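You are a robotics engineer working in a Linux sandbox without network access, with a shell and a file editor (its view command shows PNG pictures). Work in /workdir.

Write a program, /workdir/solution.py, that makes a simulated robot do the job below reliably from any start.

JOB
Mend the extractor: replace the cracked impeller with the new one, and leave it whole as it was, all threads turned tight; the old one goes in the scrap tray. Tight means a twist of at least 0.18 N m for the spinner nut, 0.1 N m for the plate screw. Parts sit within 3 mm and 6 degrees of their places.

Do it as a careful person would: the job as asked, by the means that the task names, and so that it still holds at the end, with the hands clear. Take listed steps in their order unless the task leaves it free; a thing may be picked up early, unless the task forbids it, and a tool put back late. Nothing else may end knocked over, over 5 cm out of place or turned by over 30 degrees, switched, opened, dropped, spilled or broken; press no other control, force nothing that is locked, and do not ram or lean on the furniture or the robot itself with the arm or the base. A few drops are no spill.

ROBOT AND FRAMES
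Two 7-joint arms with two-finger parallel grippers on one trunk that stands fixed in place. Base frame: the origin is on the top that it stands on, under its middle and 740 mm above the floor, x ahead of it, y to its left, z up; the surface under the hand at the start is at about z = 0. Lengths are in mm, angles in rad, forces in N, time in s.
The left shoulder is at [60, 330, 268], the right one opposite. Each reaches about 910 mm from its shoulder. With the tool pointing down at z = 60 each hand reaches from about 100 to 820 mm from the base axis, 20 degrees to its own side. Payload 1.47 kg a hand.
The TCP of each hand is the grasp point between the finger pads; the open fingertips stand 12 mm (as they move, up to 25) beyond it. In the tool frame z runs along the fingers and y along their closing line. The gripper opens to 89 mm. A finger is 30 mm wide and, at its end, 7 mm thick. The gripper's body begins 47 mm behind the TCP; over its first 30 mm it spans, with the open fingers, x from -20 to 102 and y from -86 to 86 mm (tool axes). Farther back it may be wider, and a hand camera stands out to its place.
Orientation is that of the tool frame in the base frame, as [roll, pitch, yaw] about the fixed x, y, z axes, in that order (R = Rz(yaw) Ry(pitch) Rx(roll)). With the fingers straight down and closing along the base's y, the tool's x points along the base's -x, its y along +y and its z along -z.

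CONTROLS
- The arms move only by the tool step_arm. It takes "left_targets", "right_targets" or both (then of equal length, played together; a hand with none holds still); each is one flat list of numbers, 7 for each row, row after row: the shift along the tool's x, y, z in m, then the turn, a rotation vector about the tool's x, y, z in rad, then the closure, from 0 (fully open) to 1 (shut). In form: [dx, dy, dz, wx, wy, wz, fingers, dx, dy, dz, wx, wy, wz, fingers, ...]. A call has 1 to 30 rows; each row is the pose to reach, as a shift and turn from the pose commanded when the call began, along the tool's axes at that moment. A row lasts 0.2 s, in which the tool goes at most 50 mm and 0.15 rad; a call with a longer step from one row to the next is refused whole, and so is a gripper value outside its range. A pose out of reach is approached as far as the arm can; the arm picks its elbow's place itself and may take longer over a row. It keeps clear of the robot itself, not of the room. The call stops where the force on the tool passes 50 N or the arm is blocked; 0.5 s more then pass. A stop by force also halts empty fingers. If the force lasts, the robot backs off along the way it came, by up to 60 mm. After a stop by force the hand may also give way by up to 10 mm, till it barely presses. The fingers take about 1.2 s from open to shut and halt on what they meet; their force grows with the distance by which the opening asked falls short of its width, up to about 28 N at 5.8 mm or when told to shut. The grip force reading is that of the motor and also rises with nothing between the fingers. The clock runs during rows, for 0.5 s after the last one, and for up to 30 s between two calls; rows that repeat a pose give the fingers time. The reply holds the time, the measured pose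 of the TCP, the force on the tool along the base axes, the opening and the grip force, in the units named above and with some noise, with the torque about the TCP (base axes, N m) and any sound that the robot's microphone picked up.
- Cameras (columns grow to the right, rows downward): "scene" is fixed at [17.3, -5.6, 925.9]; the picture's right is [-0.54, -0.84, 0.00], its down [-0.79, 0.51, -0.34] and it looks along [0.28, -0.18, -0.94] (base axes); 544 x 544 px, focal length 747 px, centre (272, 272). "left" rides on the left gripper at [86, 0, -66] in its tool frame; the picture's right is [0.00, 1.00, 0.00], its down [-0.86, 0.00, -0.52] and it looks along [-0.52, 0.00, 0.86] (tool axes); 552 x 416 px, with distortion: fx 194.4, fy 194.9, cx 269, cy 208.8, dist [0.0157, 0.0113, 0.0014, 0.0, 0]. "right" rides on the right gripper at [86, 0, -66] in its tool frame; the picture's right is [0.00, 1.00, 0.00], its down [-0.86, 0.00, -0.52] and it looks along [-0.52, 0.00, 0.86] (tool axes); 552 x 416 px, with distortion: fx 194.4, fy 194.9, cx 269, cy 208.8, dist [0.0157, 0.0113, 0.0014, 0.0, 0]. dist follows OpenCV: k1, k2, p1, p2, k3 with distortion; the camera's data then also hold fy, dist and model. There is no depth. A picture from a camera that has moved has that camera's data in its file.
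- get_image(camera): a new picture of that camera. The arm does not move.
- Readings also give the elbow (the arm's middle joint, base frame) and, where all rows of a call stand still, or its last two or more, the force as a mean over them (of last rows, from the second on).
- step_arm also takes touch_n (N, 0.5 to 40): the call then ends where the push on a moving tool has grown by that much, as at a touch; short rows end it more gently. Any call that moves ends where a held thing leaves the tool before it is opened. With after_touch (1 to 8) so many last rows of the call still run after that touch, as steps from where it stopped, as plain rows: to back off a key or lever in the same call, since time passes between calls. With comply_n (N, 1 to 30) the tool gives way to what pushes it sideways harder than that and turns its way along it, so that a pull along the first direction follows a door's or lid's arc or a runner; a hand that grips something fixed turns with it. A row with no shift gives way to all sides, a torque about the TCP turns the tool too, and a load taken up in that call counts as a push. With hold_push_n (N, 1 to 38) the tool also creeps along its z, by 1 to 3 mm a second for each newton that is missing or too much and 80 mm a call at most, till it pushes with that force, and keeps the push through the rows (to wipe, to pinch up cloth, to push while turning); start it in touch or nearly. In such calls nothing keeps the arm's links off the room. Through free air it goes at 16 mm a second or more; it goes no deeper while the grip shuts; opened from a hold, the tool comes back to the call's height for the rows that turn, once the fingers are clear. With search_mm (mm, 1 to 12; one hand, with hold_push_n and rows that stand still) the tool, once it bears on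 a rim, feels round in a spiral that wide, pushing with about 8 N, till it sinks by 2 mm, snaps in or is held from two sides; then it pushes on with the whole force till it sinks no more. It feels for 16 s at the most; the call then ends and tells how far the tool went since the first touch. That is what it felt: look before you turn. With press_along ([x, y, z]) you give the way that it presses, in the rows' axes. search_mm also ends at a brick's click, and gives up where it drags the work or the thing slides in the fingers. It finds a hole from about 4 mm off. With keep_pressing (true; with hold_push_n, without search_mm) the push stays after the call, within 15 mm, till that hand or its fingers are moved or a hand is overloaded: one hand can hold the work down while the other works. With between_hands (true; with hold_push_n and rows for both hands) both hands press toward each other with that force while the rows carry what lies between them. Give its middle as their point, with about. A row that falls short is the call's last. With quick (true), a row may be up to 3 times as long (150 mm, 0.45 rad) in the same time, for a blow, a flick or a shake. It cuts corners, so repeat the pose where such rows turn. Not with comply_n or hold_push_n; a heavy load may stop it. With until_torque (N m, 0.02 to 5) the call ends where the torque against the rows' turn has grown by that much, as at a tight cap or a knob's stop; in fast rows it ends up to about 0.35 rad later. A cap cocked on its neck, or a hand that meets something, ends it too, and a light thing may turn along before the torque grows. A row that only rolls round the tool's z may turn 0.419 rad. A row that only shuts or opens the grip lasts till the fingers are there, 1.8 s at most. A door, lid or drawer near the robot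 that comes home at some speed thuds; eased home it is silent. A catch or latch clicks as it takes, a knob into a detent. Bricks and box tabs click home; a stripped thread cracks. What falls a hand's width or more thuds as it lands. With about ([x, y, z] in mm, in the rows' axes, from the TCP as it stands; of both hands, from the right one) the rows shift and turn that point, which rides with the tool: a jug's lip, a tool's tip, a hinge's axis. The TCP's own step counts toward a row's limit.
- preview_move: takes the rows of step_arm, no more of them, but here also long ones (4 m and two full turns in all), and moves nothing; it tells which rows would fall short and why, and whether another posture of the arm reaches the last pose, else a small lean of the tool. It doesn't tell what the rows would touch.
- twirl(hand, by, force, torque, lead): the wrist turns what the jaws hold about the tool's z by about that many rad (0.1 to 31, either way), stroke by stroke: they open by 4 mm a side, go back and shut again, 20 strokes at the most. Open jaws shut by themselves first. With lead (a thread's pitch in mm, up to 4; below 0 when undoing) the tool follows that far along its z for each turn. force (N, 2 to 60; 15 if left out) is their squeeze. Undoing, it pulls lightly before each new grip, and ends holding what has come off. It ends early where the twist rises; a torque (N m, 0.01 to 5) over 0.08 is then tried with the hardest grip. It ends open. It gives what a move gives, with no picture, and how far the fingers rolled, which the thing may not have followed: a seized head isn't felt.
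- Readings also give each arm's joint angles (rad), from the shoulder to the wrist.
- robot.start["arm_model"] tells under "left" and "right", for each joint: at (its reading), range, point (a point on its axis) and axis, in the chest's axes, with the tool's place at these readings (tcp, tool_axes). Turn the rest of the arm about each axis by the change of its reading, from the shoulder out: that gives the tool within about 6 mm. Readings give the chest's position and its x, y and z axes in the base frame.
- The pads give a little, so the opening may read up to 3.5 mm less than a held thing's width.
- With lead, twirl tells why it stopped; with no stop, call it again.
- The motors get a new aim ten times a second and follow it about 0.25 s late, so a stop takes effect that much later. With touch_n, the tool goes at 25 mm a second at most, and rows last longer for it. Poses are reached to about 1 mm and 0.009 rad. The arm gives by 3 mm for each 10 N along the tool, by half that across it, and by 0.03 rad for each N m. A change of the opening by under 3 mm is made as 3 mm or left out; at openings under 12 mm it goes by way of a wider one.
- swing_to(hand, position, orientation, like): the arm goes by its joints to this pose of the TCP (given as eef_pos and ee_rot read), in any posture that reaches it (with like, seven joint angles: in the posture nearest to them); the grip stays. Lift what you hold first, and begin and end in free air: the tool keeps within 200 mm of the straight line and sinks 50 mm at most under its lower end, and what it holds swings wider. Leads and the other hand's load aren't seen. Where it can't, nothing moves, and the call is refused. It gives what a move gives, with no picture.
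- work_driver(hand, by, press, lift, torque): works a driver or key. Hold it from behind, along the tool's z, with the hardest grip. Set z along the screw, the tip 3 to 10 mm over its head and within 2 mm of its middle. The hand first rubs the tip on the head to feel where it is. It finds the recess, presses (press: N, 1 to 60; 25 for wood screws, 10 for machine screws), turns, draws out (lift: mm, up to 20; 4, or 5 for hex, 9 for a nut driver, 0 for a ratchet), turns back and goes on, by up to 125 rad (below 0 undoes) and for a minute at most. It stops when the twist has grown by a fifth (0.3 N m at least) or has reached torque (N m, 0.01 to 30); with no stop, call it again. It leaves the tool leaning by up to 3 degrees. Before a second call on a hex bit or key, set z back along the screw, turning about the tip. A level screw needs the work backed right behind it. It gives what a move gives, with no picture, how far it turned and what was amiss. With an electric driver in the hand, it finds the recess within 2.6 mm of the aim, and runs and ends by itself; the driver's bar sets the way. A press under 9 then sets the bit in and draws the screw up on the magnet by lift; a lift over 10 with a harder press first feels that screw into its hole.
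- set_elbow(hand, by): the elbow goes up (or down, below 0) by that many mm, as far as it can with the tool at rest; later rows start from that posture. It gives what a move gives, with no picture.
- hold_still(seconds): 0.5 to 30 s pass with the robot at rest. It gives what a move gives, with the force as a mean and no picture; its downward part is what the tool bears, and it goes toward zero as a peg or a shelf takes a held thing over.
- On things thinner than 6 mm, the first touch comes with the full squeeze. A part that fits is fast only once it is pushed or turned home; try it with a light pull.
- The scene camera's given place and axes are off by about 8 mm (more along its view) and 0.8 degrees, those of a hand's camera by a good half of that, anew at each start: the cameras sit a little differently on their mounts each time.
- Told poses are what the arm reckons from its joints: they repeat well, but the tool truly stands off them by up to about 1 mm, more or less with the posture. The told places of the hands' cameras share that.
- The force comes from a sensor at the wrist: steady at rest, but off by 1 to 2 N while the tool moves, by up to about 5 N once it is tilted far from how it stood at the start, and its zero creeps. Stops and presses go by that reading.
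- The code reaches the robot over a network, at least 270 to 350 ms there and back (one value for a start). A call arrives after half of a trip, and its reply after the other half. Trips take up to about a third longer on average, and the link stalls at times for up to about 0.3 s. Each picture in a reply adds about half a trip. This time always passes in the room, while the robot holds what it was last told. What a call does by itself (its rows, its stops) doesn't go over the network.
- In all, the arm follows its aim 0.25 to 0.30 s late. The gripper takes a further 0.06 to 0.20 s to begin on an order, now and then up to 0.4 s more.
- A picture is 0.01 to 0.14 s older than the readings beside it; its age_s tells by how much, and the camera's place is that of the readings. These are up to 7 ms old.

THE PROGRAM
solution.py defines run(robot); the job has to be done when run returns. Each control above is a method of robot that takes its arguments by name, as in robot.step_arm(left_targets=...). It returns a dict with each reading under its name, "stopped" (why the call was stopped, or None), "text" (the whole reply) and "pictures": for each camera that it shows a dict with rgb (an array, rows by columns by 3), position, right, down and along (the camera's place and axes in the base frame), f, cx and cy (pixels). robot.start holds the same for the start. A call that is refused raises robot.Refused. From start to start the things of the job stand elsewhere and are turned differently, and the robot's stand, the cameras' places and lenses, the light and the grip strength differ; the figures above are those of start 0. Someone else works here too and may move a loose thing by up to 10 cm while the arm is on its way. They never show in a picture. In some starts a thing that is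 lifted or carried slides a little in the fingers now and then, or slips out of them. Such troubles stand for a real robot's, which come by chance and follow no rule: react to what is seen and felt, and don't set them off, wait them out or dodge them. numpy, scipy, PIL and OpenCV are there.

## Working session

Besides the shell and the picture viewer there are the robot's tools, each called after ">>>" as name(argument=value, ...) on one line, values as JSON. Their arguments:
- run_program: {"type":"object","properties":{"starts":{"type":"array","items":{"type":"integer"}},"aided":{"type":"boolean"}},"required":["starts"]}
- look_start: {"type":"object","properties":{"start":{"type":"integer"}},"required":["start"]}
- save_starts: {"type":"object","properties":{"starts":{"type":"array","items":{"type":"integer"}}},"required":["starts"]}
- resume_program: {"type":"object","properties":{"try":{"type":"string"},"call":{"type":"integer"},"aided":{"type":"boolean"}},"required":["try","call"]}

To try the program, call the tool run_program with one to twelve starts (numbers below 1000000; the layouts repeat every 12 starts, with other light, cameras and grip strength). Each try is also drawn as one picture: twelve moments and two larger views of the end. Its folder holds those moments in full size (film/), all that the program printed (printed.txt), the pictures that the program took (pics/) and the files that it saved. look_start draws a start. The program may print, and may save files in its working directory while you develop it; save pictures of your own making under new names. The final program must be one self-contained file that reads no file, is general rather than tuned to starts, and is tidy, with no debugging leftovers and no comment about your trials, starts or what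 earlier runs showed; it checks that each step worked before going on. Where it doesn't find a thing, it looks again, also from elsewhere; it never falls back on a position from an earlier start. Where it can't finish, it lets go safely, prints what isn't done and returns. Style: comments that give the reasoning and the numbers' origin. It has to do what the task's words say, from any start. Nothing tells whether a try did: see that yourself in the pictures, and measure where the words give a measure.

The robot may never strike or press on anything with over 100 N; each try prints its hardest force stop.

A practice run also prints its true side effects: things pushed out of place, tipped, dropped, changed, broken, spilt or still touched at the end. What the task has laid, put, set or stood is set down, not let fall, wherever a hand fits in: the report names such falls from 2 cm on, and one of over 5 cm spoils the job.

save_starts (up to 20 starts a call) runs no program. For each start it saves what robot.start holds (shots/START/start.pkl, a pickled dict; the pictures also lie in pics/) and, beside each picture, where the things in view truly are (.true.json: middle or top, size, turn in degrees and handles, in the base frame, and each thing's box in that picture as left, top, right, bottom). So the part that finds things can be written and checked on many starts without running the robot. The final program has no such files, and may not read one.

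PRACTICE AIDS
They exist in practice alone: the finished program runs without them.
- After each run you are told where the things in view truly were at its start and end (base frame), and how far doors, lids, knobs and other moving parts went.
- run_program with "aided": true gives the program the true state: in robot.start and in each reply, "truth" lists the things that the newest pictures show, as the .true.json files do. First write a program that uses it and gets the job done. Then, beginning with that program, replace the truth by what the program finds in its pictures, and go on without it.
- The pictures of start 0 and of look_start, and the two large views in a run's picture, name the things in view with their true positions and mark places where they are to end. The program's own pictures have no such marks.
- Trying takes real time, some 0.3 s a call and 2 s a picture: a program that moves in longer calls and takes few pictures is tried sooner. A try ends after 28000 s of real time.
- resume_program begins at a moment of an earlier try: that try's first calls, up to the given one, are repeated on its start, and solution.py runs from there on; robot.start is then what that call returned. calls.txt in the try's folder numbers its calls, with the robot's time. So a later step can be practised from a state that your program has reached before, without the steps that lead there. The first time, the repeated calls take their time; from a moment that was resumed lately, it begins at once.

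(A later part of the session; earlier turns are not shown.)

```bash
cd /workdir; cat src/f_hands.py
```

```text
# ---------------------------------------------------------------------------------- handling

HOVER = 66.0  # over a grip: the fingertips then clear even the driver's cap
CARRY = 78.0  # a load's underside on its way: over the housing's rim and every loose part
AGREE = 0.5   # share of a part's edge points that must agree for it to count as seen


class Hands:
    """Finding, fetching, carrying and placing the parts, with whichever arm has the room."""

    def __init__(self, robot):
        left, right = self.arms = Arm(robot, "left"), Arm(robot, "right")
        left.other, right.other = right, left
        parts = make_parts()
        self.housing, self.grille, self.plate, self.nut, self.old, self.new, self.tray, self.stand, self.driver = parts
        self.room = Room(self.arms, parts)
        self.closed = True

    # ------------------------------------------------------------------------------ moving

    def travel(self, arm, goal, opening=None, then=(), alone=True):
        """Takes the hand to goal, if there is a clear way and the poses after it are in reach too."""
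        if alone:
            self.retire(arm.other)
        other = arm.other.aim, arm.other.width
        for way in islice(self.room.routes(arm, arm.aim, goal, max(arm.width, opening or 0), other), 8):
            if arm.reaches([*way[1:], *then]):
                arm.opening = arm.opening if opening is None else opening
                # Each corner is held for a row, for the arm follows late and would cut it.
                legs = [[*line(a, b, 25 if arm.load else 40, 0.14), b] for a, b in zip(way, way[1:]) if np.any(a != b)]
                arm.play(sum(legs, []) + [goal])
                return True
        return False

    def retire(self, arm):
        if np.linalg.norm(arm.aim[:3] - arm.rest[:3]) > 10 and not self.travel(arm, arm.rest, alone=False):
            raise Trouble(f"the {arm.name} hand has no way back to its rest")

    # ------------------------------------------------------------------------------ looking

    def look(self, arm):
        """A picture without what the load hides."""
        view = arm.look()
        if arm.load:
            outline = arm.load.outline
            view.hide(place(arm.load_pose(), np.vstack([outline, outline + [0, 0, arm.load.height]])))
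        return view

    def outlooks(self, arm, near):
        """Pictures from where the hand is, then from higher up and from other sides."""
        yield self.look(arm)
        for turn in (0.7, -0.7, 2.0, -2.0):
            goal = pose(near, 300, arm.azimuth(near) + turn)
            if self.room.clearance(arm, goal, OPEN)[0] > 10 and self.travel(arm, goal):
                yield self.look(arm)

    def locate(self, arm, part):
        """Measures where the part, or what it sits in, now is; someone may have moved it by 100 mm."""
        if part.pose is None:
            return self.locate(arm, part.host)
        shape = self.grille if part is self.housing and self.closed else part
        last, views = at_height(part.pose, part.pose[2] + (shape.home if shape is not part else 0)), []
        for view in self.outlooks(arm, last):
            views.append(view)
            guess, _ = search(views, shape, last[2], last, 130 * len(views) ** 0.5)
            guess[3] = last[3] + (wrap(guess[3] - last[3], shape.period) if shape.period else 0)
            found, share = max((fit(views, shape, start) for start in (last, guess)), key=lambda result: result[1])
            if share > AGREE:
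                part.pose = at_height(found, part.pose[2])
                return None
        raise Trouble(f"the {part.name} is not to be seen")

    def check_load(self, arm):
        """Measures how the load lies in the fingers, where it may have slid."""
        part = arm.load
        view = arm.look()
        # In the tool's axes: it can slide along and turn about the closing line, but hardly across it.
        tries = [fit([view], part, compose(view.tool, arm.held + [x, 0, 0, 0, 0, 0]), part.play, 10) for x in (0, -6, 6)]
        found, share = max(tries, key=lambda result: result[1])
        if abs(arm.width - part.grip_width) > 4 or share < 0.4:
            raise Trouble(f"the {part.name} is not in the hand as it should be")
        arm.held = compose(inverse(view.tool), found)

    # ------------------------------------------------------------------------------ gripping

    def grips(self, arm, part, at, lean=0.0):
        """Tool poses that grip the part at that pose, the room that each has, and how handy each is."""
        height = at[2] + part.grip_height + 12 * lean  # a leaning fingertip dips with its corner
        yaws = arm.unwound(at, at[3] + part.grip_turn + np.arange(0, 6.28, part.period or np.pi / 8))
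        tools = np.array([pose(at, height, yaw, lean * heading(yaw)) for yaw in yaws])
        room = np.min([self.room.clearance(arm, tools + [0, 0, up, 0, 0, 0], part.opening, at) for up in (0, 90)], 0)
        strain = 4 * np.abs(yaws - arm.azimuth(at)) + np.abs(np.hypot(*(at[:2] - arm.shoulder[:2])) - 320) / 40
        return tools, room, np.minimum(room, 30) - strain

    def choices(self, part, *ends, lean=0.0):
        """Ways (arm, tool pose) to grip the part that will also do at the end poses, the best first."""
        found = []
        for arm in self.arms:
            tools, room, merit = self.grips(arm, part, part.at, lean)
            for end in ends:  # a round part may be turned at will on its way
                _, end_room, end_merit = self.grips(arm, part, end, lean)
                room = np.minimum(room, end_room if part.period else end_room.max())
                merit = merit + (end_merit if part.period else end_merit.max())
            at_work = np.linalg.norm(arm.aim[:3] - arm.rest[:3]) > 10
            found += [(m + 5 * at_work, arm, tool) for m, r, tool in zip(merit, room, tools) if r > 5]
        return [way[1:] for way in sorted(found, key=lambda way: -way[0])]

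    def fetch(self, part, choices):
        """Grips the part in the first of choices() that can be reached; returns the arm."""
        for _ in range(4):
            before = part.at
            for arm, tool in islice(choices(), 6):
                if self.travel(arm, at_height(tool, tool[2] + HOVER), part.opening, [tool]):
                    break
            else:
                raise Trouble(f"no hand can reach the {part.name}")
            grip = compose(inverse(before), tool)
            self.locate(arm, part)
            tool = compose(part.at, grip)
            tool[3] = arm.aim[3] + wrap(tool[3] - arm.aim[3])
            hover = at_height(tool, tool[2] + HOVER)
            if np.linalg.norm(hover[:3] - arm.aim[:3]) > 12 or abs(hover[3] - arm.aim[3]) > 0.15:
                continue  # it isn't where it was: choose and look again
            arm.align(hover)
            if not arm.rise(-HOVER, 5, touch_n=5):
                arm.grip(0)
                if abs(arm.width - part.grip_width) < 3:
                    at = part.at
                    if part is self.driver or not part.period:  # these count their yaw from the hand's
                        at[3] = tool[3]
                    arm.load, arm.held = part, compose(inverse(tool), at)
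                    arm.held[3] = wrap(arm.held[3])
                    return arm
                arm.grip(part.opening)
            arm.move(hover, 10)
        raise Trouble(f"the fingers don't get hold of the {part.name}")

    def lift(self, arm, to=CARRY):
        """Lifts the load, the first 24 mm gently and only while nothing holds it back."""
        if arm.rise(24, 2.5, touch_n=7):
            raise Trouble(f"the {arm.load.name} doesn't come free")
        arm.load.pose = None
        arm.rise(max(to - arm.load_pose()[2], 1), 12)

    # ------------------------------------------------------------------------------ placing

    def stance(self, arm, at):
        """The load's pose for being put at that pose, with the yaw that suits the arm."""
        at = np.array(at, float)
        if arm.load.period:
            at[3] = arm.unwound(at, at[3] - arm.held[3]) + arm.held[3]
        else:
            tools, _, merit = self.grips(arm, arm.load, at)
            at[3] = tools[merit.argmax(), 3]
        return at

    def bring(self, arm, at, height=CARRY):
        """Carries the load to that height over the pose."""
        return self.travel(arm, arm.carrying(at_height(at, height)), then=[arm.carrying(at)])

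    def lower(self, arm, at, force=3.0):
        """Lowers the load till it bears on something; returns how far it then is over that pose."""
        arm.rise(at[2] - 4 - arm.load_pose()[2], 4, touch_n=force)
        return arm.load_pose()[2] - at[2]

    def wiggle(self, arm, radius, twist=0.0, force=3.0):
        """Presses lightly and goes once round a small circle, so that the load finds its way in."""
        angles = np.linspace(0, 2 * np.pi, 17)
        steps = np.zeros((17, 6))
        steps[:, :2], steps[:, 3] = heading(angles).T, twist * np.sin(3 * angles)
        arm.play([*(arm.aim + radius * steps), arm.aim], hold_push_n=force)

    def seat(self, arm, at, above, slack=2.5):
        """Lowers the load into a close fit from that height; where it hangs on the rim, it is wiggled in."""
        arm.align(arm.carrying(at_height(at, above)))
        twist = 0.014 if arm.load in (self.plate, self.grille) else 0  # 1 mm at their edges
        for radius in (1.0, 1.5, 2.2, 3.0):
            if self.lower(arm, at) < slack:
                return
            self.wiggle(arm, radius, twist)
        if self.lower(arm, at) > slack:
            raise Trouble(f"the {arm.load.name} doesn't go into its place")

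    def release(self, arm, loose_at=None):
        """Lets go; a part that isn't in its place keeps its pose, at the height loose_at."""
        part, at = arm.load, arm.load_pose()
        part.pose = None if loose_at is None else pose(at, loose_at, at[3])
        arm.load = None
        arm.grip(part.opening)
        arm.rise(HOVER, 15)

    def park(self, arm):
        """Sets the load down on a free spot of the table."""
        part = arm.load
        for spot in self.room.free_spots(arm, part, arm.aim)[::3]:
            at = pose(spot, 0, arm.azimuth(spot) + arm.held[3])
            tools = arm.carrying([at, at_height(at, CARRY)])
            if self.room.clearance(arm, tools, OPEN).min() > 25 and self.bring(arm, at):
                self.check_load(arm)
                arm.move(arm.carrying(at_height(at, 50)), 15)
                if self.lower(arm, at) < 6:
                    return self.release(arm, 0)
                arm.move(arm.carrying(at_height(at, CARRY)), 15)
                self.room.table &= np.linalg.norm(MAP - spot, axis=-1) > part.half[0]  # something lies there
        raise Trouble(f"there is no free spot for the {part.name}")
```

```bash
cd /workdir; cat src/g_job.py; cat dev/wrap.py
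```

```text
# ---------------------------------------------------------------------------------- the job

class Job(Hands):
    """The steps of the repair. Each can be tried again after it went wrong part of the way."""

    def __init__(self, robot):
        super().__init__(robot)
        self.levels = [SCREW_IN, SCREW_IN]  # how far out each screw stands
        self.fast = [True, True]
        self.nut_level = self.nut.home
        self.fan_home = None
        self.driver_turn = 0.0

    # ------------------------------------------------------------------------------ getting to know the table

    def survey(self):
        """Finds everything from above, then calibrates both cameras on the grille."""
        views = {arm: [] for arm in self.arms}
        order = sorted(self.arms, key=lambda arm: abs(arm.aim[1]))
        for arm in order:
            arm.move(at_height(arm.aim, max(arm.aim[2], 330)))  # over the driver and the easel
        for turn in (0.0, 0.8, -0.8):
            for arm in order:
                for goal in (pose((300, 110 * arm.side), 390, 0.15 * arm.side), arm.rest):
                    if self.travel(arm, goal + [0, 0, 0, turn * arm.side, 0, 0], OPEN, alone=False):
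                        views[arm].append(arm.look())
            everything = sum(views.values(), [])
            fan, score = search(everything, self.grille, self.grille.home, MAP[0, 0] / 2 + MAP[-1, -1] / 2, (330, 640))
            self.stand.pose, votes = find_stand(everything, self.stand)
            scores = [score]
            for part in (self.new, self.tray):
                part.pose, score = search(everything, part, 0, MAP[0, 0] / 2 + MAP[-1, -1] / 2, (330, 640))
                scores.append(score)
            if min(scores) > 0.35 and votes > 0.9:
                break
        else:
            raise Trouble("the fan, the new impeller, the tray or the driver is not to be seen")
        self.housing.pose = at_height(fan, 0)
        self.room.survey(everything)
        for arm in order[::-1]:
            views[arm] += self.calibrate(arm, views[arm])
        everything = sum(views.values(), [])
        self.housing.pose = self.fan_home = find_spout(everything, self.housing.pose)
        for part in (self.new, self.tray, self.stand):
            part.pose, _ = fit(everything, part, part.pose)
        self.room.survey(everything)

    def calibrate(self, arm, earlier):
        """Fits the camera's mounting to pictures of the grille from several sides and heights.

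        The earlier pictures were taken from far to its side, and so fix the camera's turn about the tool.
        """
        views, far, seems_at, last = [], [], [], self.grille.at
        for turn, z in ((0.0, 300), (1.7, 240), (0.6, 150), (-0.6, 150), (-1.7, 240)):
            for ahead in (0, 50, 100):  # farther out, where the mast or an arm's base is near
                goal = pose(last[:2] + [ahead, 0], z, arm.azimuth(last) + turn)
                if self.room.clearance(arm, goal, OPEN)[0] > 12 and self.travel(arm, goal):
                    views.append(arm.look())
                    if z > 200:  # closer up, a camera's error is enough to take one louvre for the next
                        at, share = seeming_pose(views[-1], self.grille, last, 25 if far else 130)
                        if share > 0.8:
                            far.append(views[-1])
                            seems_at.append(at)
                            last = at_height(at, last[2])
                    break
        share = 0
        if len(far) > 1:
            last, _ = fit(far, self.grille, last, seems_at=seems_at)
            last, share = fit(views, self.grille, last, reach=4, seems_at=[last] * len(views))
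        if share < 0.8:
            raise Trouble(f"the {arm.name} camera's pictures of the grille don't agree")
        last, _ = fit(views + earlier, self.grille, last, reach=3, seems_at=[last] * len(views + earlier))
        self.housing.pose = at_height(last, 0)
        return views

    # ------------------------------------------------------------------------------ planning

    def swings(self, arm, held, axis, heights, width):
        """Ranges of yaw, of three, two and one quarter turns, in which the arm can turn a load at that axis."""
        yaws = arm.azimuth(axis) + np.arange(-16, 17) * QUARTER / 8
        grip = inverse(held)
        room = np.min([self.room.clearance(arm, [compose(pose(axis, z, yaw), grip) for yaw in yaws], width,
                                           self.housing.pose) for z in heights], 0)
        for quarters in (3, 2, 1):
            worst = ndimage.minimum_filter1d(room, 8 * quarters + 1, mode="constant", cval=-np.inf)
            best = np.argmax(np.minimum(worst, 30) - 0.1 * np.abs(yaws - yaws[16]))
            if worst[best] > 12:
                yield yaws[best - 4 * quarters], yaws[best + 4 * quarters]

    def driver_choices(self):
        """Ways to grip the driver with which both screws can be turned by half a turn or more at a stroke.

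        The hand leans away from its own shoulder where the stand is close to it.
        """
        found = []
        for arm in self.arms:
            for lean in (0.0, 0.15, 0.3, 0.45):
                held = inverse(pose((0, 0), self.driver.grip_height, 0, (lean, 0)))
                swing = min(np.ptp(next(self.swings(arm, held, place(self.housing.pose, (*screw, 0)), (SCREW_IN, CARRY), 30), 0))
                            for screw in SCREWS)
                if swing > 3:
                    found += [(merit + 4 * swing - 40 * lean - 8 * (lean > 0), arm, tool) for tool, room, merit
                              in zip(*self.grips(arm, self.driver, self.driver.at, lean)) if room > 5]
        return [way[1:] for way in sorted(found, key=lambda way: -way[0])]

    def presses(self, arm, tool):
        """Poses in which the other hand can hold the spout down while this one grips the grille there."""
        found = []
        outward = self.housing.pose[3] + QUARTER
        tip = place(self.housing.pose, (SPOUT[0], SPOUT[1], SPOUT_TOP))
        for lean in (0.4, 0.55):
            for turn in (-2.2, -QUARTER, -0.95, 0.95, QUARTER, 2.2):
                corner = (7 * abs(np.sin(turn)) + 13 * abs(np.cos(turn))) * np.sin(lean)  # it touches first
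                press = pose(tip, tip[2] + corner, arm.other.unwound(tip, outward + turn), lean * heading(outward))
                press[:3] = place(press, (0, 0, finger_reach(0)))
                poses = [press, compose(press, pose((0, 0), HOVER, 0))]
                room = min(self.room.clearance(arm.other, poses, 0, self.housing.pose,
                                               (tool + [0, 0, up, 0, 0, 0], self.grille.grip_width)).min() for up in (0, 25))
                if room > 5:
                    found.append((min(room, 25) - 3 * abs(press[3] - arm.other.azimuth(tip)) - 20 * lean, press))
        return sorted(found, key=lambda way: -way[0])

    def grille_choices(self):
        """Grips on the grille that leave the other hand a way to the spout.

        Fingers that close along the spout's line are best at keeping the fan from tipping.
        """
        found = []
        for rank, (arm, tool) in enumerate(self.choices(self.grille)):
            for merit, press in self.presses(arm, tool)[:1]:
                found.append((merit - 2 * rank + 15 * abs(np.cos(tool[3] - self.housing.pose[3])), arm, tool, press))
        for _, arm, tool, press in sorted(found, key=lambda way: -way[0]):
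            above = compose(press, pose((0, 0), HOVER, 0))
            if any(self.room.routes(arm.other, arm.other.rest, above, OPEN, (tool, self.grille.grip_width))):
                yield arm, tool

    def work_spot(self):
        """The nearest pose of the fan, on a free straight way, at which every step has room."""
        start = self.housing.pose
        spots = grid(start, 200, 20, 0).reshape(-1, 3)
        try:
            for spot in spots[np.argsort(np.linalg.norm(spots - start[:3], axis=1), kind="stable")]:
                self.housing.pose = start
                goal = pose(spot, 0, start[3])
                outline = np.vstack([self.housing.outline, square(SPOUT[2:4], 0, 3)[0] + [*SPOUT[:2], 0]])
                room = [self.room.distance(place(at, outline), start).min() for at in (start, *line(start, goal, 15))]
                if min(room) >= min(room[0], 12) - 1 and (np.allclose(goal, start) or self.room.on_table(place(goal, outline), start)):
                    self.housing.pose = goal
                    if self.driver_choices() and any(self.grille_choices()):
                        return goal
        finally:
            self.housing.pose = start
        raise Trouble("there is no room to work on the fan")

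    # ------------------------------------------------------------------------------ the fan as a whole

    def slide_fan(self, goal):
        """Slides the closed fan over the table by the grille's boss."""
        if np.hypot(*(goal - self.housing.pose)[:2]) < 12:
            return
        end = at_height(goal, self.grille.home)  # near an arm's base the hand has to lean away from it
        arm = self.fetch(self.grille, lambda: [way for lean in (0, 0.2, 0.3, 0.4)
                                               for way in self.choices(self.grille, end, lean=lean)])
        shift = (goal - self.housing.pose) * [1, 1, 0, 0, 0, 0]
        try:
            arm.move(arm.aim + shift, 5)
        finally:
            self.housing.pose = pose(arm.pose, 0, self.housing.pose[3])
            self.release(arm)
        self.locate(arm, self.housing)
        if np.hypot(*(goal - self.housing.pose)[:2]) > 12:
            raise Trouble("the fan did not slide along")

    def make_room(self):
        self.slide_fan(self.work_spot())

    def restore_fan(self):
        self.slide_fan(self.fan_home)

    # ------------------------------------------------------------------------------ the grille

    def take_off_grille(self):
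        """The catch can hold more than the fan weighs, so the other hand holds the spout down."""
        if not self.closed:
            return
        arm = self.fetch(self.grille, self.grille_choices)
        holder, start = arm.other, arm.aim
        for _, press in self.presses(arm, arm.aim)[:4]:
            above = compose(press, pose((0, 0), HOVER, 0))
            if self.travel(holder, above, 0, [press], alone=False):
                break
        else:
            raise Trouble("the other hand doesn't get to the spout")
        if not holder.move(compose(press, pose((0, 0), -6, 0)), 5, touch_n=4) or abs(holder.aim[2] - press[2]) > 5:
            raise Trouble("the other hand missed the spout")
        holder.wait(4, hold_push_n=15)
        idle = arm.push
        for _ in range(10):
            arm.rise(3, 1.5)
            if "pop" in arm.reply["text"] or (arm.pose[2] > start[2] + 5 and idle - arm.push < 3):
                self.closed = False
                break
        else:
            arm.move(start, 3)
        holder.move(above, 8)
        if self.closed:
            raise Trouble("the grille doesn't come off")
        self.retire(holder)
        self.lift(arm)
        self.park(arm)

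    def put_on_grille(self):
        arm, at = self.bring_square(self.grille)
        self.seat(arm, at, RIM + 4, 6)
        for force in (3, 3, 12, 22, 32, 38):
            if force == 3:
                self.wiggle(arm, 1.2, 0.014)
            else:
                arm.wait(8, hold_push_n=force)
            if "snap" in arm.reply["text"]:
                break
        else:
            arm.move(arm.pose, 2)
            raise Trouble("the grille doesn't snap in")
        arm.move(arm.pose, 2)
        self.closed = True
        self.release(arm)

    def bring_square(self, part):
        """Brings the plate or grille over the housing, which is measured first: they will hide it."""
        def choices():
            return self.choices(part, at_height(self.housing.pose, part.home))

        for arm, tool in choices()[:4]:
            over = compose(at_height(self.housing.pose, part.home), compose(inverse(part.pose), tool))
            if self.travel(arm, pose(over, 140, arm.unwound(over, over[3])), OPEN):
                self.locate(arm, self.housing)
                break
        arm = self.fetch(part, choices)
        self.lift(arm)
        at = self.stance(arm, at_height(self.housing.pose, part.home))
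        if not self.bring(arm, at):
            raise Trouble(f"there is no way to the housing with the {part.name}")
        self.check_load(arm)
        return arm, at

    # ------------------------------------------------------------------------------ threads

    def begin_strokes(self, arm, axis, heights, undo):
        """Carries the load over the axis, to the start of the widest stroke there is room for."""
        for swing in self.swings(arm, arm.held, axis, heights, arm.load.opening):
            start, end = swing if undo else swing[::-1]
            stroke = arm.carrying(line(pose(axis, heights[0], start), pose(axis, heights[0], end), turn=QUARTER))
            if self.travel(arm, arm.carrying(pose(axis, CARRY, start)), then=stroke):
                return start, end
        raise Trouble(f"there is no room to turn the {arm.load.name}")

    def wind(self, arm, axis, end, step, press, tight, samples):
        """Turns the load clockwise toward the yaw end, in small steps once it bites; tells whether it is tight."""
        idle, twist, onset = arm.twist(samples), 0.0, 0.45 * tight
        while arm.load_yaw > end + 0.03:
            if twist < 0.7 * onset and not arm.roll(axis, end, step, hold_push_n=press, until_torque=onset):
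                return False
            arm.roll(axis, max(end, arm.load_yaw - 0.05), step, rest=2, hold_push_n=press)
            twist = arm.twist(samples) - idle
            if twist > tight:
                return True
        return False

    def take_driver(self):
        arm = self.fetch(self.driver, self.driver_choices)
        self.driver_turn = arm.aim[3] - self.stand.pose[3]
        self.lift(arm, POST_TOP + 15)
        return arm

    def gauge_driver(self, arm, mark, at, beside):
        """Stands the driver's tip beside a mark, and measures both in one picture; returns the mark's pose.

        The touch gives the tip's height, which the camera can hardly tell from its place.
        """
        self.check_load(arm)
        arm.move(arm.carrying(at_height(beside, beside[2] + 14)))
        self.lower(arm, at_height(beside, beside[2] - 6))
        arm.wait(4, hold_push_n=5)
        view, stands = arm.look(), arm.load_pose()
        arm.rise(16, 6)
        whole = Part("driver", 17, 205, QUARTER, self.driver.edges + TIP)
        tip, share = fit([view], whole, at_height(stands, beside[2]), np.array([4, 2, 0, 0.02, 0.04, 0.005]), 5)
        found, seen = fit([view], mark, at, np.array([1, 1, 1, 0, 0, 0]), 4)
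        if abs(stands[2] - beside[2]) > 8 or min(share, seen) < AGREE:
            raise Trouble(f"the driver's tip and the {mark.name} are not where they should be")
< truncated lines 292-351 >
...)) > 1.5
            if not lost:
                level = self.levels[k] = tip
                spare += climb * (tip > SCREW_OUT - 0.8)
                done = spare > 1.4 * SCREW_PITCH if undo else tight and tip < SCREW_IN + 1.2
            # Slowly off the screw, lest the tip take a free one along.
            arm.move(arm.carrying(pose(axis, max(tip, level) + SCREW_RECESS + 3, arm.load_yaw)), 2)
            if lost or done or (not undo and tight):
                break
            arm.roll(axis, start, 0.4)
        arm.move(arm.carrying(pose(axis, CARRY, arm.load_yaw)), 2)
        return done

    def nut_holds(self, arm):
        """Whether the nut is on its thread: a pull of 2 mm then takes about 5 N."""
        start = arm.pose
        arm.play([at_height(arm.aim, start[2] + up) for up in (0, 1, 2.2, 2.2, 2.2)])
        holds = arm.pose[2] < start[2] + 1.2
        if holds:
            arm.move(at_height(arm.aim, start[2]))
        return holds

    def regrip_nut(self, arm, axis, yaw):
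        arm.grip(40)
        arm.held = inverse(pose((0, 0), self.nut.grip_height, 0))
        arm.roll(axis, yaw, 0.4, self.nut_level - compose(arm.aim, arm.held)[2])
        arm.grip(0)
        if abs(arm.width - self.nut.grip_width) > 3:
            raise Trouble("the fingers lost the nut")

    def nut_swing(self, arm):
        held = inverse(pose((0, 0), self.nut.grip_height, 0))
        return next(self.swings(arm, held, self.housing.pose, (self.nut.home, CARRY), self.nut.opening), None)

    def take_off_nut(self):
        def choices():
            ways = [(np.ptp(swing) - np.hypot(*(self.housing.pose[:2] - arm.shoulder[:2])) / 1000, arm, swing)
                    for arm in self.arms for swing in [self.nut_swing(arm)] if swing]
            return [(arm, pose(self.housing.pose, self.nut.home + self.nut.grip_height, swing[0]))
                    for _, arm, swing in sorted(ways, key=lambda way: -way[0])]

        if self.nut.pose is not None:
            return
        arm = self.fetch(self.nut, choices)
        axis, (start, end) = self.housing.pose, self.nut_swing(arm)
        climb = NUT_PITCH * (end - start) / (2 * np.pi)
        # The push keeps the fan from turning along while the nut breaks loose.
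        arm.wait(3, hold_push_n=12)
        arm.roll(axis, start + 0.7, 0.07, hold_push_n=12)
        arm.move(at_height(arm.aim, arm.pose[2]))
        for _ in range(int(NUT_PITCH * (NUT_TURNS + 3) / climb)):
            arm.roll(axis, end, 0.4, climb)
            self.nut_level = min(self.nut_level + climb, self.nut.home + NUT_PITCH * NUT_TURNS)
            if not self.nut_holds(arm):
                self.lift(arm)
                return self.park(arm)
            self.regrip_nut(arm, axis, start)
        raise Trouble("the spinner nut doesn't come off")

    def put_on_nut(self):
        nut = self.nut
        arm = self.fetch(nut, lambda: [way for way in self.choices(nut, at_height(self.housing.pose, nut.home))
                                       if self.nut_swing(way[0])])
        self.lift(arm)
        for _ in range(3):
            start, end = self.begin_strokes(arm, self.housing.pose, (nut.home, CARRY), False)
            self.locate(arm, self.housing)
            if np.linalg.norm(self.housing.pose[:2] - arm.load_pose()[:2]) < 12 and arm.load_pose()[2] < CARRY + 10:
                break
        self.check_load(arm)
        axis, climb = self.housing.pose, NUT_PITCH * (end - start) / (2 * np.pi)
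        self.nut_level = nut.home + NUT_PITCH * NUT_TURNS
        for radius in (0, 1.0, 1.8, 2.6):
            arm.align(arm.carrying(pose(axis, SHAFT_TOP + 4, start)))
            self.lower(arm, pose(axis, self.nut_level, start))
            if radius:
                self.wiggle(arm, radius)
            arm.roll(axis, end, 0.3, hold_push_n=4)
            if self.nut_holds(arm):
                break
            arm.rise(SHAFT_TOP + 4 - arm.load_pose()[2], 3)
            arm.roll(axis, start, 0.4)
        else:
            raise Trouble("the spinner nut doesn't catch its thread")
        nut.pose = None
        for _ in range(int(NUT_PITCH * (NUT_TURNS + 2) / -climb)):
            self.nut_level = max(self.nut_level + climb, nut.home)
            self.regrip_nut(arm, axis, start)
            near = self.nut_level + climb < nut.home + 0.4 * NUT_PITCH
            if not near:
                arm.roll(axis, end, 0.4, climb)
            elif self.wind(arm, axis, end, 0.08, 10, 0.3, 4):
                arm.move(arm.pose)
                return self.release(arm)
        raise Trouble("the spinner nut doesn't go tight")

    # ------------------------------------------------------------------------------ plate and impellers

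    def take_off_plate(self):
        if self.plate.pose is None:
            arm = self.fetch(self.plate, lambda: self.choices(self.plate))
            self.lift(arm, CARRY + 8)  # the screws hang out below
            self.park(arm)

    def put_on_plate(self):
        arm, at = self.bring_square(self.plate)
        self.seat(arm, at, RIM + 4)
        self.release(arm)

    def bring_round(self, part, target, height):
        """Fetches an impeller and brings it over the tray or housing, which is then measured."""
        arm = self.fetch(part, lambda: self.choices(part, at_height(target.pose, height)))
        self.lift(arm)
        for _ in range(3):
            at = self.stance(arm, pose(target.pose, height, 0))
            if not self.bring(arm, at):
                raise Trouble(f"there is no way to the {target.name} with the {part.name}")
            self.locate(arm, target)
            if np.linalg.norm(target.pose[:2] - arm.load_pose()[:2]) < 12 and arm.load_pose()[2] < CARRY + 10:
                self.check_load(arm)
                return arm, pose(target.pose, height, at[3])
        raise Trouble(f"the {target.name} doesn't stay in one place")

    def scrap_old(self):
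        arm, at = self.bring_round(self.old, self.tray, TRAY_FLOOR)
        arm.move(arm.carrying(at_height(at, 45)), 12)
        if self.lower(arm, at) > 6:
            raise Trouble("the old impeller doesn't go down into the tray")
        self.release(arm, TRAY_FLOOR)

    def put_in_new(self):
        arm, at = self.bring_round(self.new, self.housing, self.new.home)
        self.seat(arm, at, RIM + 4, 4)
        self.release(arm)

    # ------------------------------------------------------------------------------ the whole

    def free_hands(self):
        """After a trouble: puts away what is held and takes both hands back to their rests."""
        for arm in self.arms:
            arm.move(arm.pose)
        for arm in self.arms:
            part = arm.load
            if part is None:
                if arm.aim[2] < 200:
                    arm.rise(HOVER, 10)
            elif abs(arm.width - part.grip_width) > 4:
                part.pose, arm.load = pose(arm.load_pose(), 0, arm.load_pose()[3]), None
                arm.rise(HOVER, 10)
            elif part is self.driver:
                arm.rise(max(POST_TOP + 15 - arm.load_pose()[2], 1), 3)
                self.stow_driver(arm)
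            elif arm.rise(12, 2, touch_n=5):  # it is fast to the fan
                arm.move(at_height(arm.aim, arm.pose[2] - 1))
                self.release(arm)
            else:
                self.lift(arm)
                self.park(arm)
        for arm in sorted(self.arms, key=lambda arm: -np.hypot(*arm.aim[4:])):  # a leaning hand is the outer one
            self.retire(arm)

    def steps(self):
        return [("finding the things", self.survey),
                ("making room to work", self.make_room),
                ("taking off the grille", self.take_off_grille),
                ("undoing the plate screws", lambda: self.turn_screws(undo=True)),
                ("taking off the plate", self.take_off_plate),
                ("taking off the spinner nut", self.take_off_nut),
                ("putting the cracked impeller in the tray", self.scrap_old),
                ("putting in the new impeller", self.put_in_new),
                ("tightening the spinner nut", self.put_on_nut),
                ("putting on the plate", self.put_on_plate),
                ("tightening the plate screws", lambda: self.turn_screws(undo=False)),
                ("snapping on the grille", self.put_on_grille),
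                ("sliding the fan back", self.restore_fan),
                ("taking the hands clear", self.free_hands)]

    def attempt(self, name, step):
        for _ in range(3):
            try:
                step()
                return True
            except Trouble as trouble:
                print(f"While {name}: {trouble}.")
            try:
                self.free_hands()
            except Trouble as trouble:
                print(f"While freeing the hands: {trouble}.")
                return False
        return False


def run(robot):
    job = Job(robot)
    steps = job.steps()
    for done, (name, step) in enumerate(steps):
        if not job.attempt(name, step):
            print("Not done: " + "; ".join(name for name, _ in steps[done:]) + ".")
            return
    print("The new impeller is in, the extractor is whole, and the cracked impeller is in the tray.")


# ======================= development wrapper (not part of the final program) =======================
import pickle, time, traceback, sys
np.set_printoptions(precision=2, suppress=True, linewidth=220)
_print = print; LOG = open("log.txt", "w")
def print(*a, **k):
    _print(*a, file=LOG, flush=True)
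    if str(a[0]).startswith(("While", "== FAIL", "== CRASH", "== DONE", "Not done")): _print(*a)
SHOTS = []; TRUTH = {}; STATE = {}
TN = {"screw": "plate screw", "housing": "fan housing", "grille": "fan grille", "plate": "inlet plate", "nut": "spinner nut", "old impeller": "cracked impeller",
      "new impeller": "new impeller", "tray": "scrap tray", "stand": "screwdriver stand", "driver": "cross screwdriver"}
def fp(p): return "(%.1f %.1f %.1f y%.1f l%.1f,%.1f)" % (*p[:3], *np.degrees(p[3:6]))
_play, _look, _fit, _search, _reaches = Arm.play, Arm.look, fit, search, Arm.reaches
CALLS = [0]
class Counting:
    def __init__(s, r): s.r = r; s.start = r.start; s.Refused = r.Refused
    def __getattr__(s, n):
        f = getattr(s.r, n)
        def g(**k):
            out = f(**k); CALLS[0] += 1; STATE["last"] = out
            return out
        return g
def play(self, poses, **o):
    who = [f.name for f in traceback.extract_stack(limit=5)[:-1] if f.name not in ("move", "rise", "wait", "<lambda>", "roll")][-1]
    try:
        return _play(self, poses, **o)
    except self.robot.Refused as e: print("    refused", str(e)[:150]); raise
    finally:
        r = self.reply; heard = " ".join(x for x in r["text"].split("\n") if x.startswith("heard"))
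        print("  #%d t%.0f %s %s n%d %s %s F%s Mz%.2f w%.1f %s %s" % (CALLS[0], r["clock"], self.name[0], who, len(np.atleast_2d(poses)),
              ",".join("%s%g" % (k[0], v) for k, v in o.items() if k != "press_along"), fp(self.pose), np.round(self.read("ft_force"), 1), self.read("moment")[2], self.width,
              (r["stopped"] or "")[11:75], heard), flush=True)
def look(self):
    v = _look(self); r = STATE["last"]; P = dict(r["pictures"][self.name])
    P.update(cam=self.name, pose=v.tool, w=self.width, truth=r.get("truth"), mount=self.mount.copy(), call=CALLS[0], step=STATE.get("step"),
             load=self.load and self.load.name, held=None if self.load is None else self.held.copy(), who=[f.name for f in traceback.extract_stack(limit=7)[:-1]])
    SHOTS.append(P); TRUTH.clear()
    for t in r.get("truth") or []:
        if "centre" in t: TRUTH.setdefault(t["name"], []).append(t)
    if "plate screw" in TRUTH and STATE.get("step", 0) > 2: print("      screws", [(t["centre"], t["foot_top_z"], t["tilt"]) for t in TRUTH["plate screw"]])
    return v
def fit(views, part, guess, *a, **k):
    t0 = time.process_time(); p, s = _fit(views, part, guess, *a, **k); e = ""
    for t in sorted(TRUTH.get(TN.get(part.name), []), key=lambda t: np.linalg.norm(p[:2] - t["centre"][:2]))[:1]:
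        c = np.array(t["centre"][:2], float); y = np.radians(t["yaw"])
        if part.name == "housing": c -= 17 * heading(y + QUARTER)
        mid = place(p, (0, 0, part.height / 2))
        e = "err %s dyaw %.1f true z %s tilt %s" % (mid[:2] - c, np.degrees(wrap(p[3] - y, QUARTER)) if part.period else 0, t["foot_top_z"], t["tilt"])
    print("    fit[%d] %s x%d %s share %.2f moved %.1f %s" % (len(SHOTS) - 1, part.name, len(views), fp(p), s, np.linalg.norm((p - guess)[:3]), e), flush=True)
    return p, s
def search(views, part, *a):
    p, s = _search(views, part, *a); print("    search %s %s %.2f" % (part.name, fp(p), s)); return p, s
def reaches(self, way):
    ok = _reaches(self, way)
    if not ok: print("    unreachable", self.name, len(way), fp(way[-1]), STATE["last"]["text"][:150].replace("\n", " | "))
    return ok
Arm.play, Arm.look, Arm.reaches = play, look, reaches
def snapshot(job):
    return dict(parts={p.name: p.pose for p in job.room.parts}, arms={a.name: dict(mount=a.mount.copy(), aim=a.aim.copy(), opening=a.opening, load=a.load and a.load.name, held=a.held) for a in job.arms},
                room=(job.room.easel, job.room.table, job.room.walls), job={k: (list(v) if isinstance(v, list) else v) for k, v in vars(job).items() if k in KEEP})
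KEEP = ("fast", "closed", "levels", "nut_level", "fan_home", "driver_turn")
def run(robot):
    robot = Counting(robot); job = Job(robot); snaps = {}; first = 0
    if RESUME:
        first = RESUME[1]; S = pickle.loads(RESUME[0])
        for p in job.room.parts: p.pose = S["parts"][p.name]
        for a in job.arms:
            d = S["arms"][a.name]; a.mount[:] = d["mount"]; a.aim = d["aim"]; a.opening = d["opening"]; a.held = d["held"]
            a.load = next((p for p in job.room.parts if p.name == d["load"]), None)
        job.room.easel, job.room.table, job.room.walls = S["room"]; vars(job).update(S["job"])
    try:
        for k, (name, step) in enumerate(job.steps()):
            if k < first: continue
            if k >= STOP: break
            STATE["step"] = k; snaps[k] = (CALLS[0], pickle.dumps(snapshot(job)))
            print("== STEP %d %s at call %d cpu %.0f" % (k, name, CALLS[0], time.process_time()), flush=True)
            if not job.attempt(name, step):
                print("== FAILED", name); break
            if k == 0: print("   easel", job.room.easel, "sides", job.room.walls, "fan", fp(job.housing.pose), "mounts", [a.mount * [1, 1, 1, 57.3, 57.3, 57.3] for a in job.arms])
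        else: print("== DONE")
    except Exception: print("== CRASH"); print(traceback.format_exc()); _print(traceback.format_exc()[-500:])
    snaps["end"] = (CALLS[0], pickle.dumps(snapshot(job)))
    pickle.dump(SHOTS, open("shots.pkl", "wb")); pickle.dump(snaps, open("snaps.pkl", "wb"))
```

```bash
cd /workdir; sed -n 205,300p src/g_job.py; cat dev/h.py; cat build.sh; ls runs | tail -14; ls dev
```

```text
        holder.move(above, 8)
        if self.closed:
            raise Trouble("the grille doesn't come off")
        self.retire(holder)
        self.lift(arm)
        self.park(arm)

    def put_on_grille(self):
        arm, at = self.bring_square(self.grille)
        self.seat(arm, at, RIM + 4, 6)
        for force in (3, 3, 12, 22, 32, 38):
            if force == 3:
                self.wiggle(arm, 1.2, 0.014)
            else:
                arm.wait(8, hold_push_n=force)
            if "snap" in arm.reply["text"]:
                break
        else:
            arm.move(arm.pose, 2)
            raise Trouble("the grille doesn't snap in")
        arm.move(arm.pose, 2)
        self.closed = True
        self.release(arm)

    def bring_square(self, part):
        """Brings the plate or grille over the housing, which is measured first: they will hide it."""
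        def choices():
            return self.choices(part, at_height(self.housing.pose, part.home))

        for arm, tool in choices()[:4]:
            over = compose(at_height(self.housing.pose, part.home), compose(inverse(part.pose), tool))
            if self.travel(arm, pose(over, 140, arm.unwound(over, over[3])), OPEN):
                self.locate(arm, self.housing)
                break
        arm = self.fetch(part, choices)
        self.lift(arm)
        at = self.stance(arm, at_height(self.housing.pose, part.home))
        if not self.bring(arm, at):
            raise Trouble(f"there is no way to the housing with the {part.name}")
        self.check_load(arm)
        return arm, at

    # ------------------------------------------------------------------------------ threads

    def begin_strokes(self, arm, axis, heights, undo):
        """Carries the load over the axis, to the start of the widest stroke there is room for."""
        for swing in self.swings(arm, arm.held, axis, heights, arm.load.opening):
            start, end = swing if undo else swing[::-1]
            stroke = arm.carrying(line(pose(axis, heights[0], start), pose(axis, heights[0], end), turn=QUARTER))
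            if self.travel(arm, arm.carrying(pose(axis, CARRY, start)), then=stroke):
                return start, end
        raise Trouble(f"there is no room to turn the {arm.load.name}")

    def wind(self, arm, axis, end, step, press, tight, samples):
        """Turns the load clockwise toward the yaw end, in small steps once it bites; tells whether it is tight."""
        idle, twist, onset = arm.twist(samples), 0.0, 0.45 * tight
        while arm.load_yaw > end + 0.03:
            if twist < 0.7 * onset and not arm.roll(axis, end, step, hold_push_n=press, until_torque=onset):
                return False
            arm.roll(axis, max(end, arm.load_yaw - 0.05), step, rest=2, hold_push_n=press)
            twist = arm.twist(samples) - idle
            if twist > tight:
                return True
        return False

    def take_driver(self):
        arm = self.fetch(self.driver, self.driver_choices)
        self.driver_turn = arm.aim[3] - self.stand.pose[3]
        self.lift(arm, POST_TOP + 15)
        return arm

    def gauge_driver(self, arm, mark, at, beside):
        """Stands the driver's tip beside a mark, and measures both in one picture; returns the mark's pose.

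        The touch gives the tip's height, which the camera can hardly tell from its place.
        """
        self.check_load(arm)
        arm.move(arm.carrying(at_height(beside, beside[2] + 14)))
        self.lower(arm, at_height(beside, beside[2] - 6))
        arm.wait(4, hold_push_n=5)
        view, stands = arm.look(), arm.load_pose()
        arm.rise(16, 6)
        whole = Part("driver", 17, 205, QUARTER, self.driver.edges + TIP)
        tip, share = fit([view], whole, at_height(stands, beside[2]), np.array([4, 2, 0, 0.02, 0.04, 0.005]), 5)
        found, seen = fit([view], mark, at, np.array([1, 1, 1, 0, 0, 0]), 4)
        if abs(stands[2] - beside[2]) > 8 or min(share, seen) < AGREE:
            raise Trouble(f"the driver's tip and the {mark.name} are not where they should be")
        arm.held = compose(inverse(view.tool), tip)
        return found

    def stow_driver(self, arm):
        def bore():
            at = self.driver.at
            at[3] = arm.unwound(at, at[3] + self.driver_turn)
            return at

import sys,glob,pickle,json,time
import numpy as np, cv2
np.set_printoptions(precision=2, suppress=True, linewidth=220)
def shots(run,start=None):
    return pickle.load(open(sorted(glob.glob(f'/workdir/runs/{run:03d}_start{start if start is not None else "*"}/shots.pkl'))[0],'rb'))
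def save(fn,ims,cols):
    ims=[np.dstack([i]*3) if i.ndim==2 else i for i in ims]
    h=max(i.shape[0] for i in ims);w=max(i.shape[1] for i in ims)
    W=np.zeros((h*((len(ims)+cols-1)//cols),w*cols,3),np.uint8)
    for k,i in enumerate(ims): W[h*(k//cols):h*(k//cols)+i.shape[0],w*(k%cols):w*(k%cols)+i.shape[1]]=np.clip(i,0,255)
    cv2.imwrite(fn,W[...,::-1])
def truth(S,name):
    for P in S:
        for t in P.get('truth') or []:
            if t['name']==name and 'centre' in t: return np.r_[t['centre'],t['yaw']]
def src(*names):
    for n in names: exec(compile(open(glob.glob(f'/workdir/src/{n}*.py')[0]).read(),n,'exec'),globals())
def view(P,mount=None):
    o=np.array(P['position']);C=np.array([P['right'],P['down'],P['along']]).T
    a=np.arctan2(.52,.854); M=np.array([[0,1,0],[-np.cos(a),0,-np.sin(a)],[-np.sin(a),0,np.cos(a)]]).T
    tool=P['pose'] if 'pose' in P else pose_of(P['p'],P['R']@FLIP,0)
    return View(P,tool,P['w'],np.zeros(6) if mount is None else mount)
def draw(v,part,p,scale=2,box=None):
    im=cv2.resize(v.rgb.astype(np.uint8),None,fx=scale,fy=scale,interpolation=cv2.INTER_CUBIC)
    im[cv2.resize(v.clear,None,fx=scale,fy=scale)==0,2]=255
    eye=(v.camera()[0]-p[:3])@frame(p); allp=[]
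    for e in part.edges:
        pts=e.points
        if e.foot is not None: pts=np.where((np.sum((eye-pts)*e.normals,1)>0)[:,None],e.foot,pts)
        uv=(v.project(place(p,pts))+.5)*scale-.5; allp.append(uv)
        for q in uv: cv2.circle(im,(int(q[0]*8),int(q[1]*8)),10,(255,0,255),-1,cv2.LINE_AA,3)
    if box:
        c=np.vstack(allp).mean(0); im=cv2.getRectSubPix(im,(box,box),(float(c[0]),float(c[1])))
    return im
def fake(tool,w=89,rgb=None):
    a=np.arctan2(.52,.854); M=np.array([[0,1,0],[-np.cos(a),0,-np.sin(a)],[-np.sin(a),0,np.cos(a)]]).T
    R=frame(tool)@FLIP; C=R@M
    P=dict(rgb=np.zeros((416,552,3),np.uint8) if rgb is None else rgb,position=tool[:3]+R@[86.4,0,-66.6],right=C[:,0],down=C[:,1],along=C[:,2],f=194.4,fy=194.9,cx=269,cy=208.8,dist=[0.0157,0.0113,0.0014,0,0])
    return View(P,tool,w,np.zeros(6))
def unproject(v,uv):
    K=np.array([[v.focal[0],0,v.centre[0]],[0,v.focal[1],v.centre[1]],[0,0,1]]); o,C=v.camera()
    xy=cv2.undistortPoints(np.array(uv,float).reshape(-1,1,2),K,v.dist).reshape(-1,2); d=np.c_[xy,np.ones(len(xy))]@C.T
    return o,d
def onplane(v,uv,p,axis,val):
    o,d=unproject(v,uv); F=frame(p); o=(o-p[:3])@F; d=d@F
    return o+d*((val-o[axis])/d[:,axis])[:,None]
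def flat(v,p,z,half,cell):
    G=grid((0,0),half,cell,z); return v.sample(v.rgb,v.project(place(p,G)))[::-1]
class Stub:
    class Refused(Exception): pass
    def __init__(s): s.start=pickle.load(open(sorted(glob.glob('/workdir/shots/*/start.pkl'))[0],'rb'))
def offjob(run,start,k='end'):
    job=Job(Stub()); S=pickle.loads(pickle.load(open(f'/workdir/runs/{run:03d}_start{start}/snaps.pkl','rb'))[k][1])
    for p in job.room.parts: p.pose=S['parts'].get(p.name)
    for a in job.arms:
        d=S['arms'][a.name]; a.mount[:]=d['mount']; a.aim=a.rest.copy(); a.opening=89
    job.room.easel,job.room.table,job.room.walls=S['room']; vars(job).update(S['job']); return job
#!/bin/bash
# build.sh final | build.sh STOP [run start step]
cd /workdir
if [ "$1" = final ]; then cat src/*.py > solution.py; else
cat src/*.py dev/wrap.py > solution.py
echo "STOP = ${1:-99}" >> solution.py
if [ -n "$2" ]; then python3 - "$2" "$3" "$4" >> solution.py <<'P'
import sys,pickle
r,s,k=map(int,sys.argv[1:4]); c,b=pickle.load(open(f'/workdir/runs/{r:03d}_start{s}/snaps.pkl','rb'))[k]
print('RESUME =',(b,k)); print('call',c,file=sys.stderr)
P
else echo "RESUME = None" >> solution.py; fi; fi
python3 -m pyflakes solution.py 2>/dev/null; python3 -c "import ast;ast.parse(open('/workdir/solution.py').read())"
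034_start46
034_start47
035_start48
035_start49
035_start50
035_start51
035_start52
035_start53
035_start54
035_start55
035_start56
035_start57
035_start58
035_start59
a.png
all0.py
cam0.py
e1.py
e10.py
e11.py
e12.py
e13.py
e14.py
e15.py
e16.py
e17.py
e18.py
e19.py
e2.py
e20.py
e21.py
e22.py
e23.py
e24.py
e25.py
e26.py
e27.py
e28.py
e29.py
e3.py
e30.py
e31.py
e32.py
e33.py
e34.py
e35.py
e36.py
e37.py
e38.py
e39.py
e4.py
e40.py
e41.py
e42.py
e5.py
e6.py
e7.py
e8.py
e9.py
ed.py
fit0.py
h.py
kin0.py
lib0.py
m33.pkl
m34.pkl
wrap.py
```

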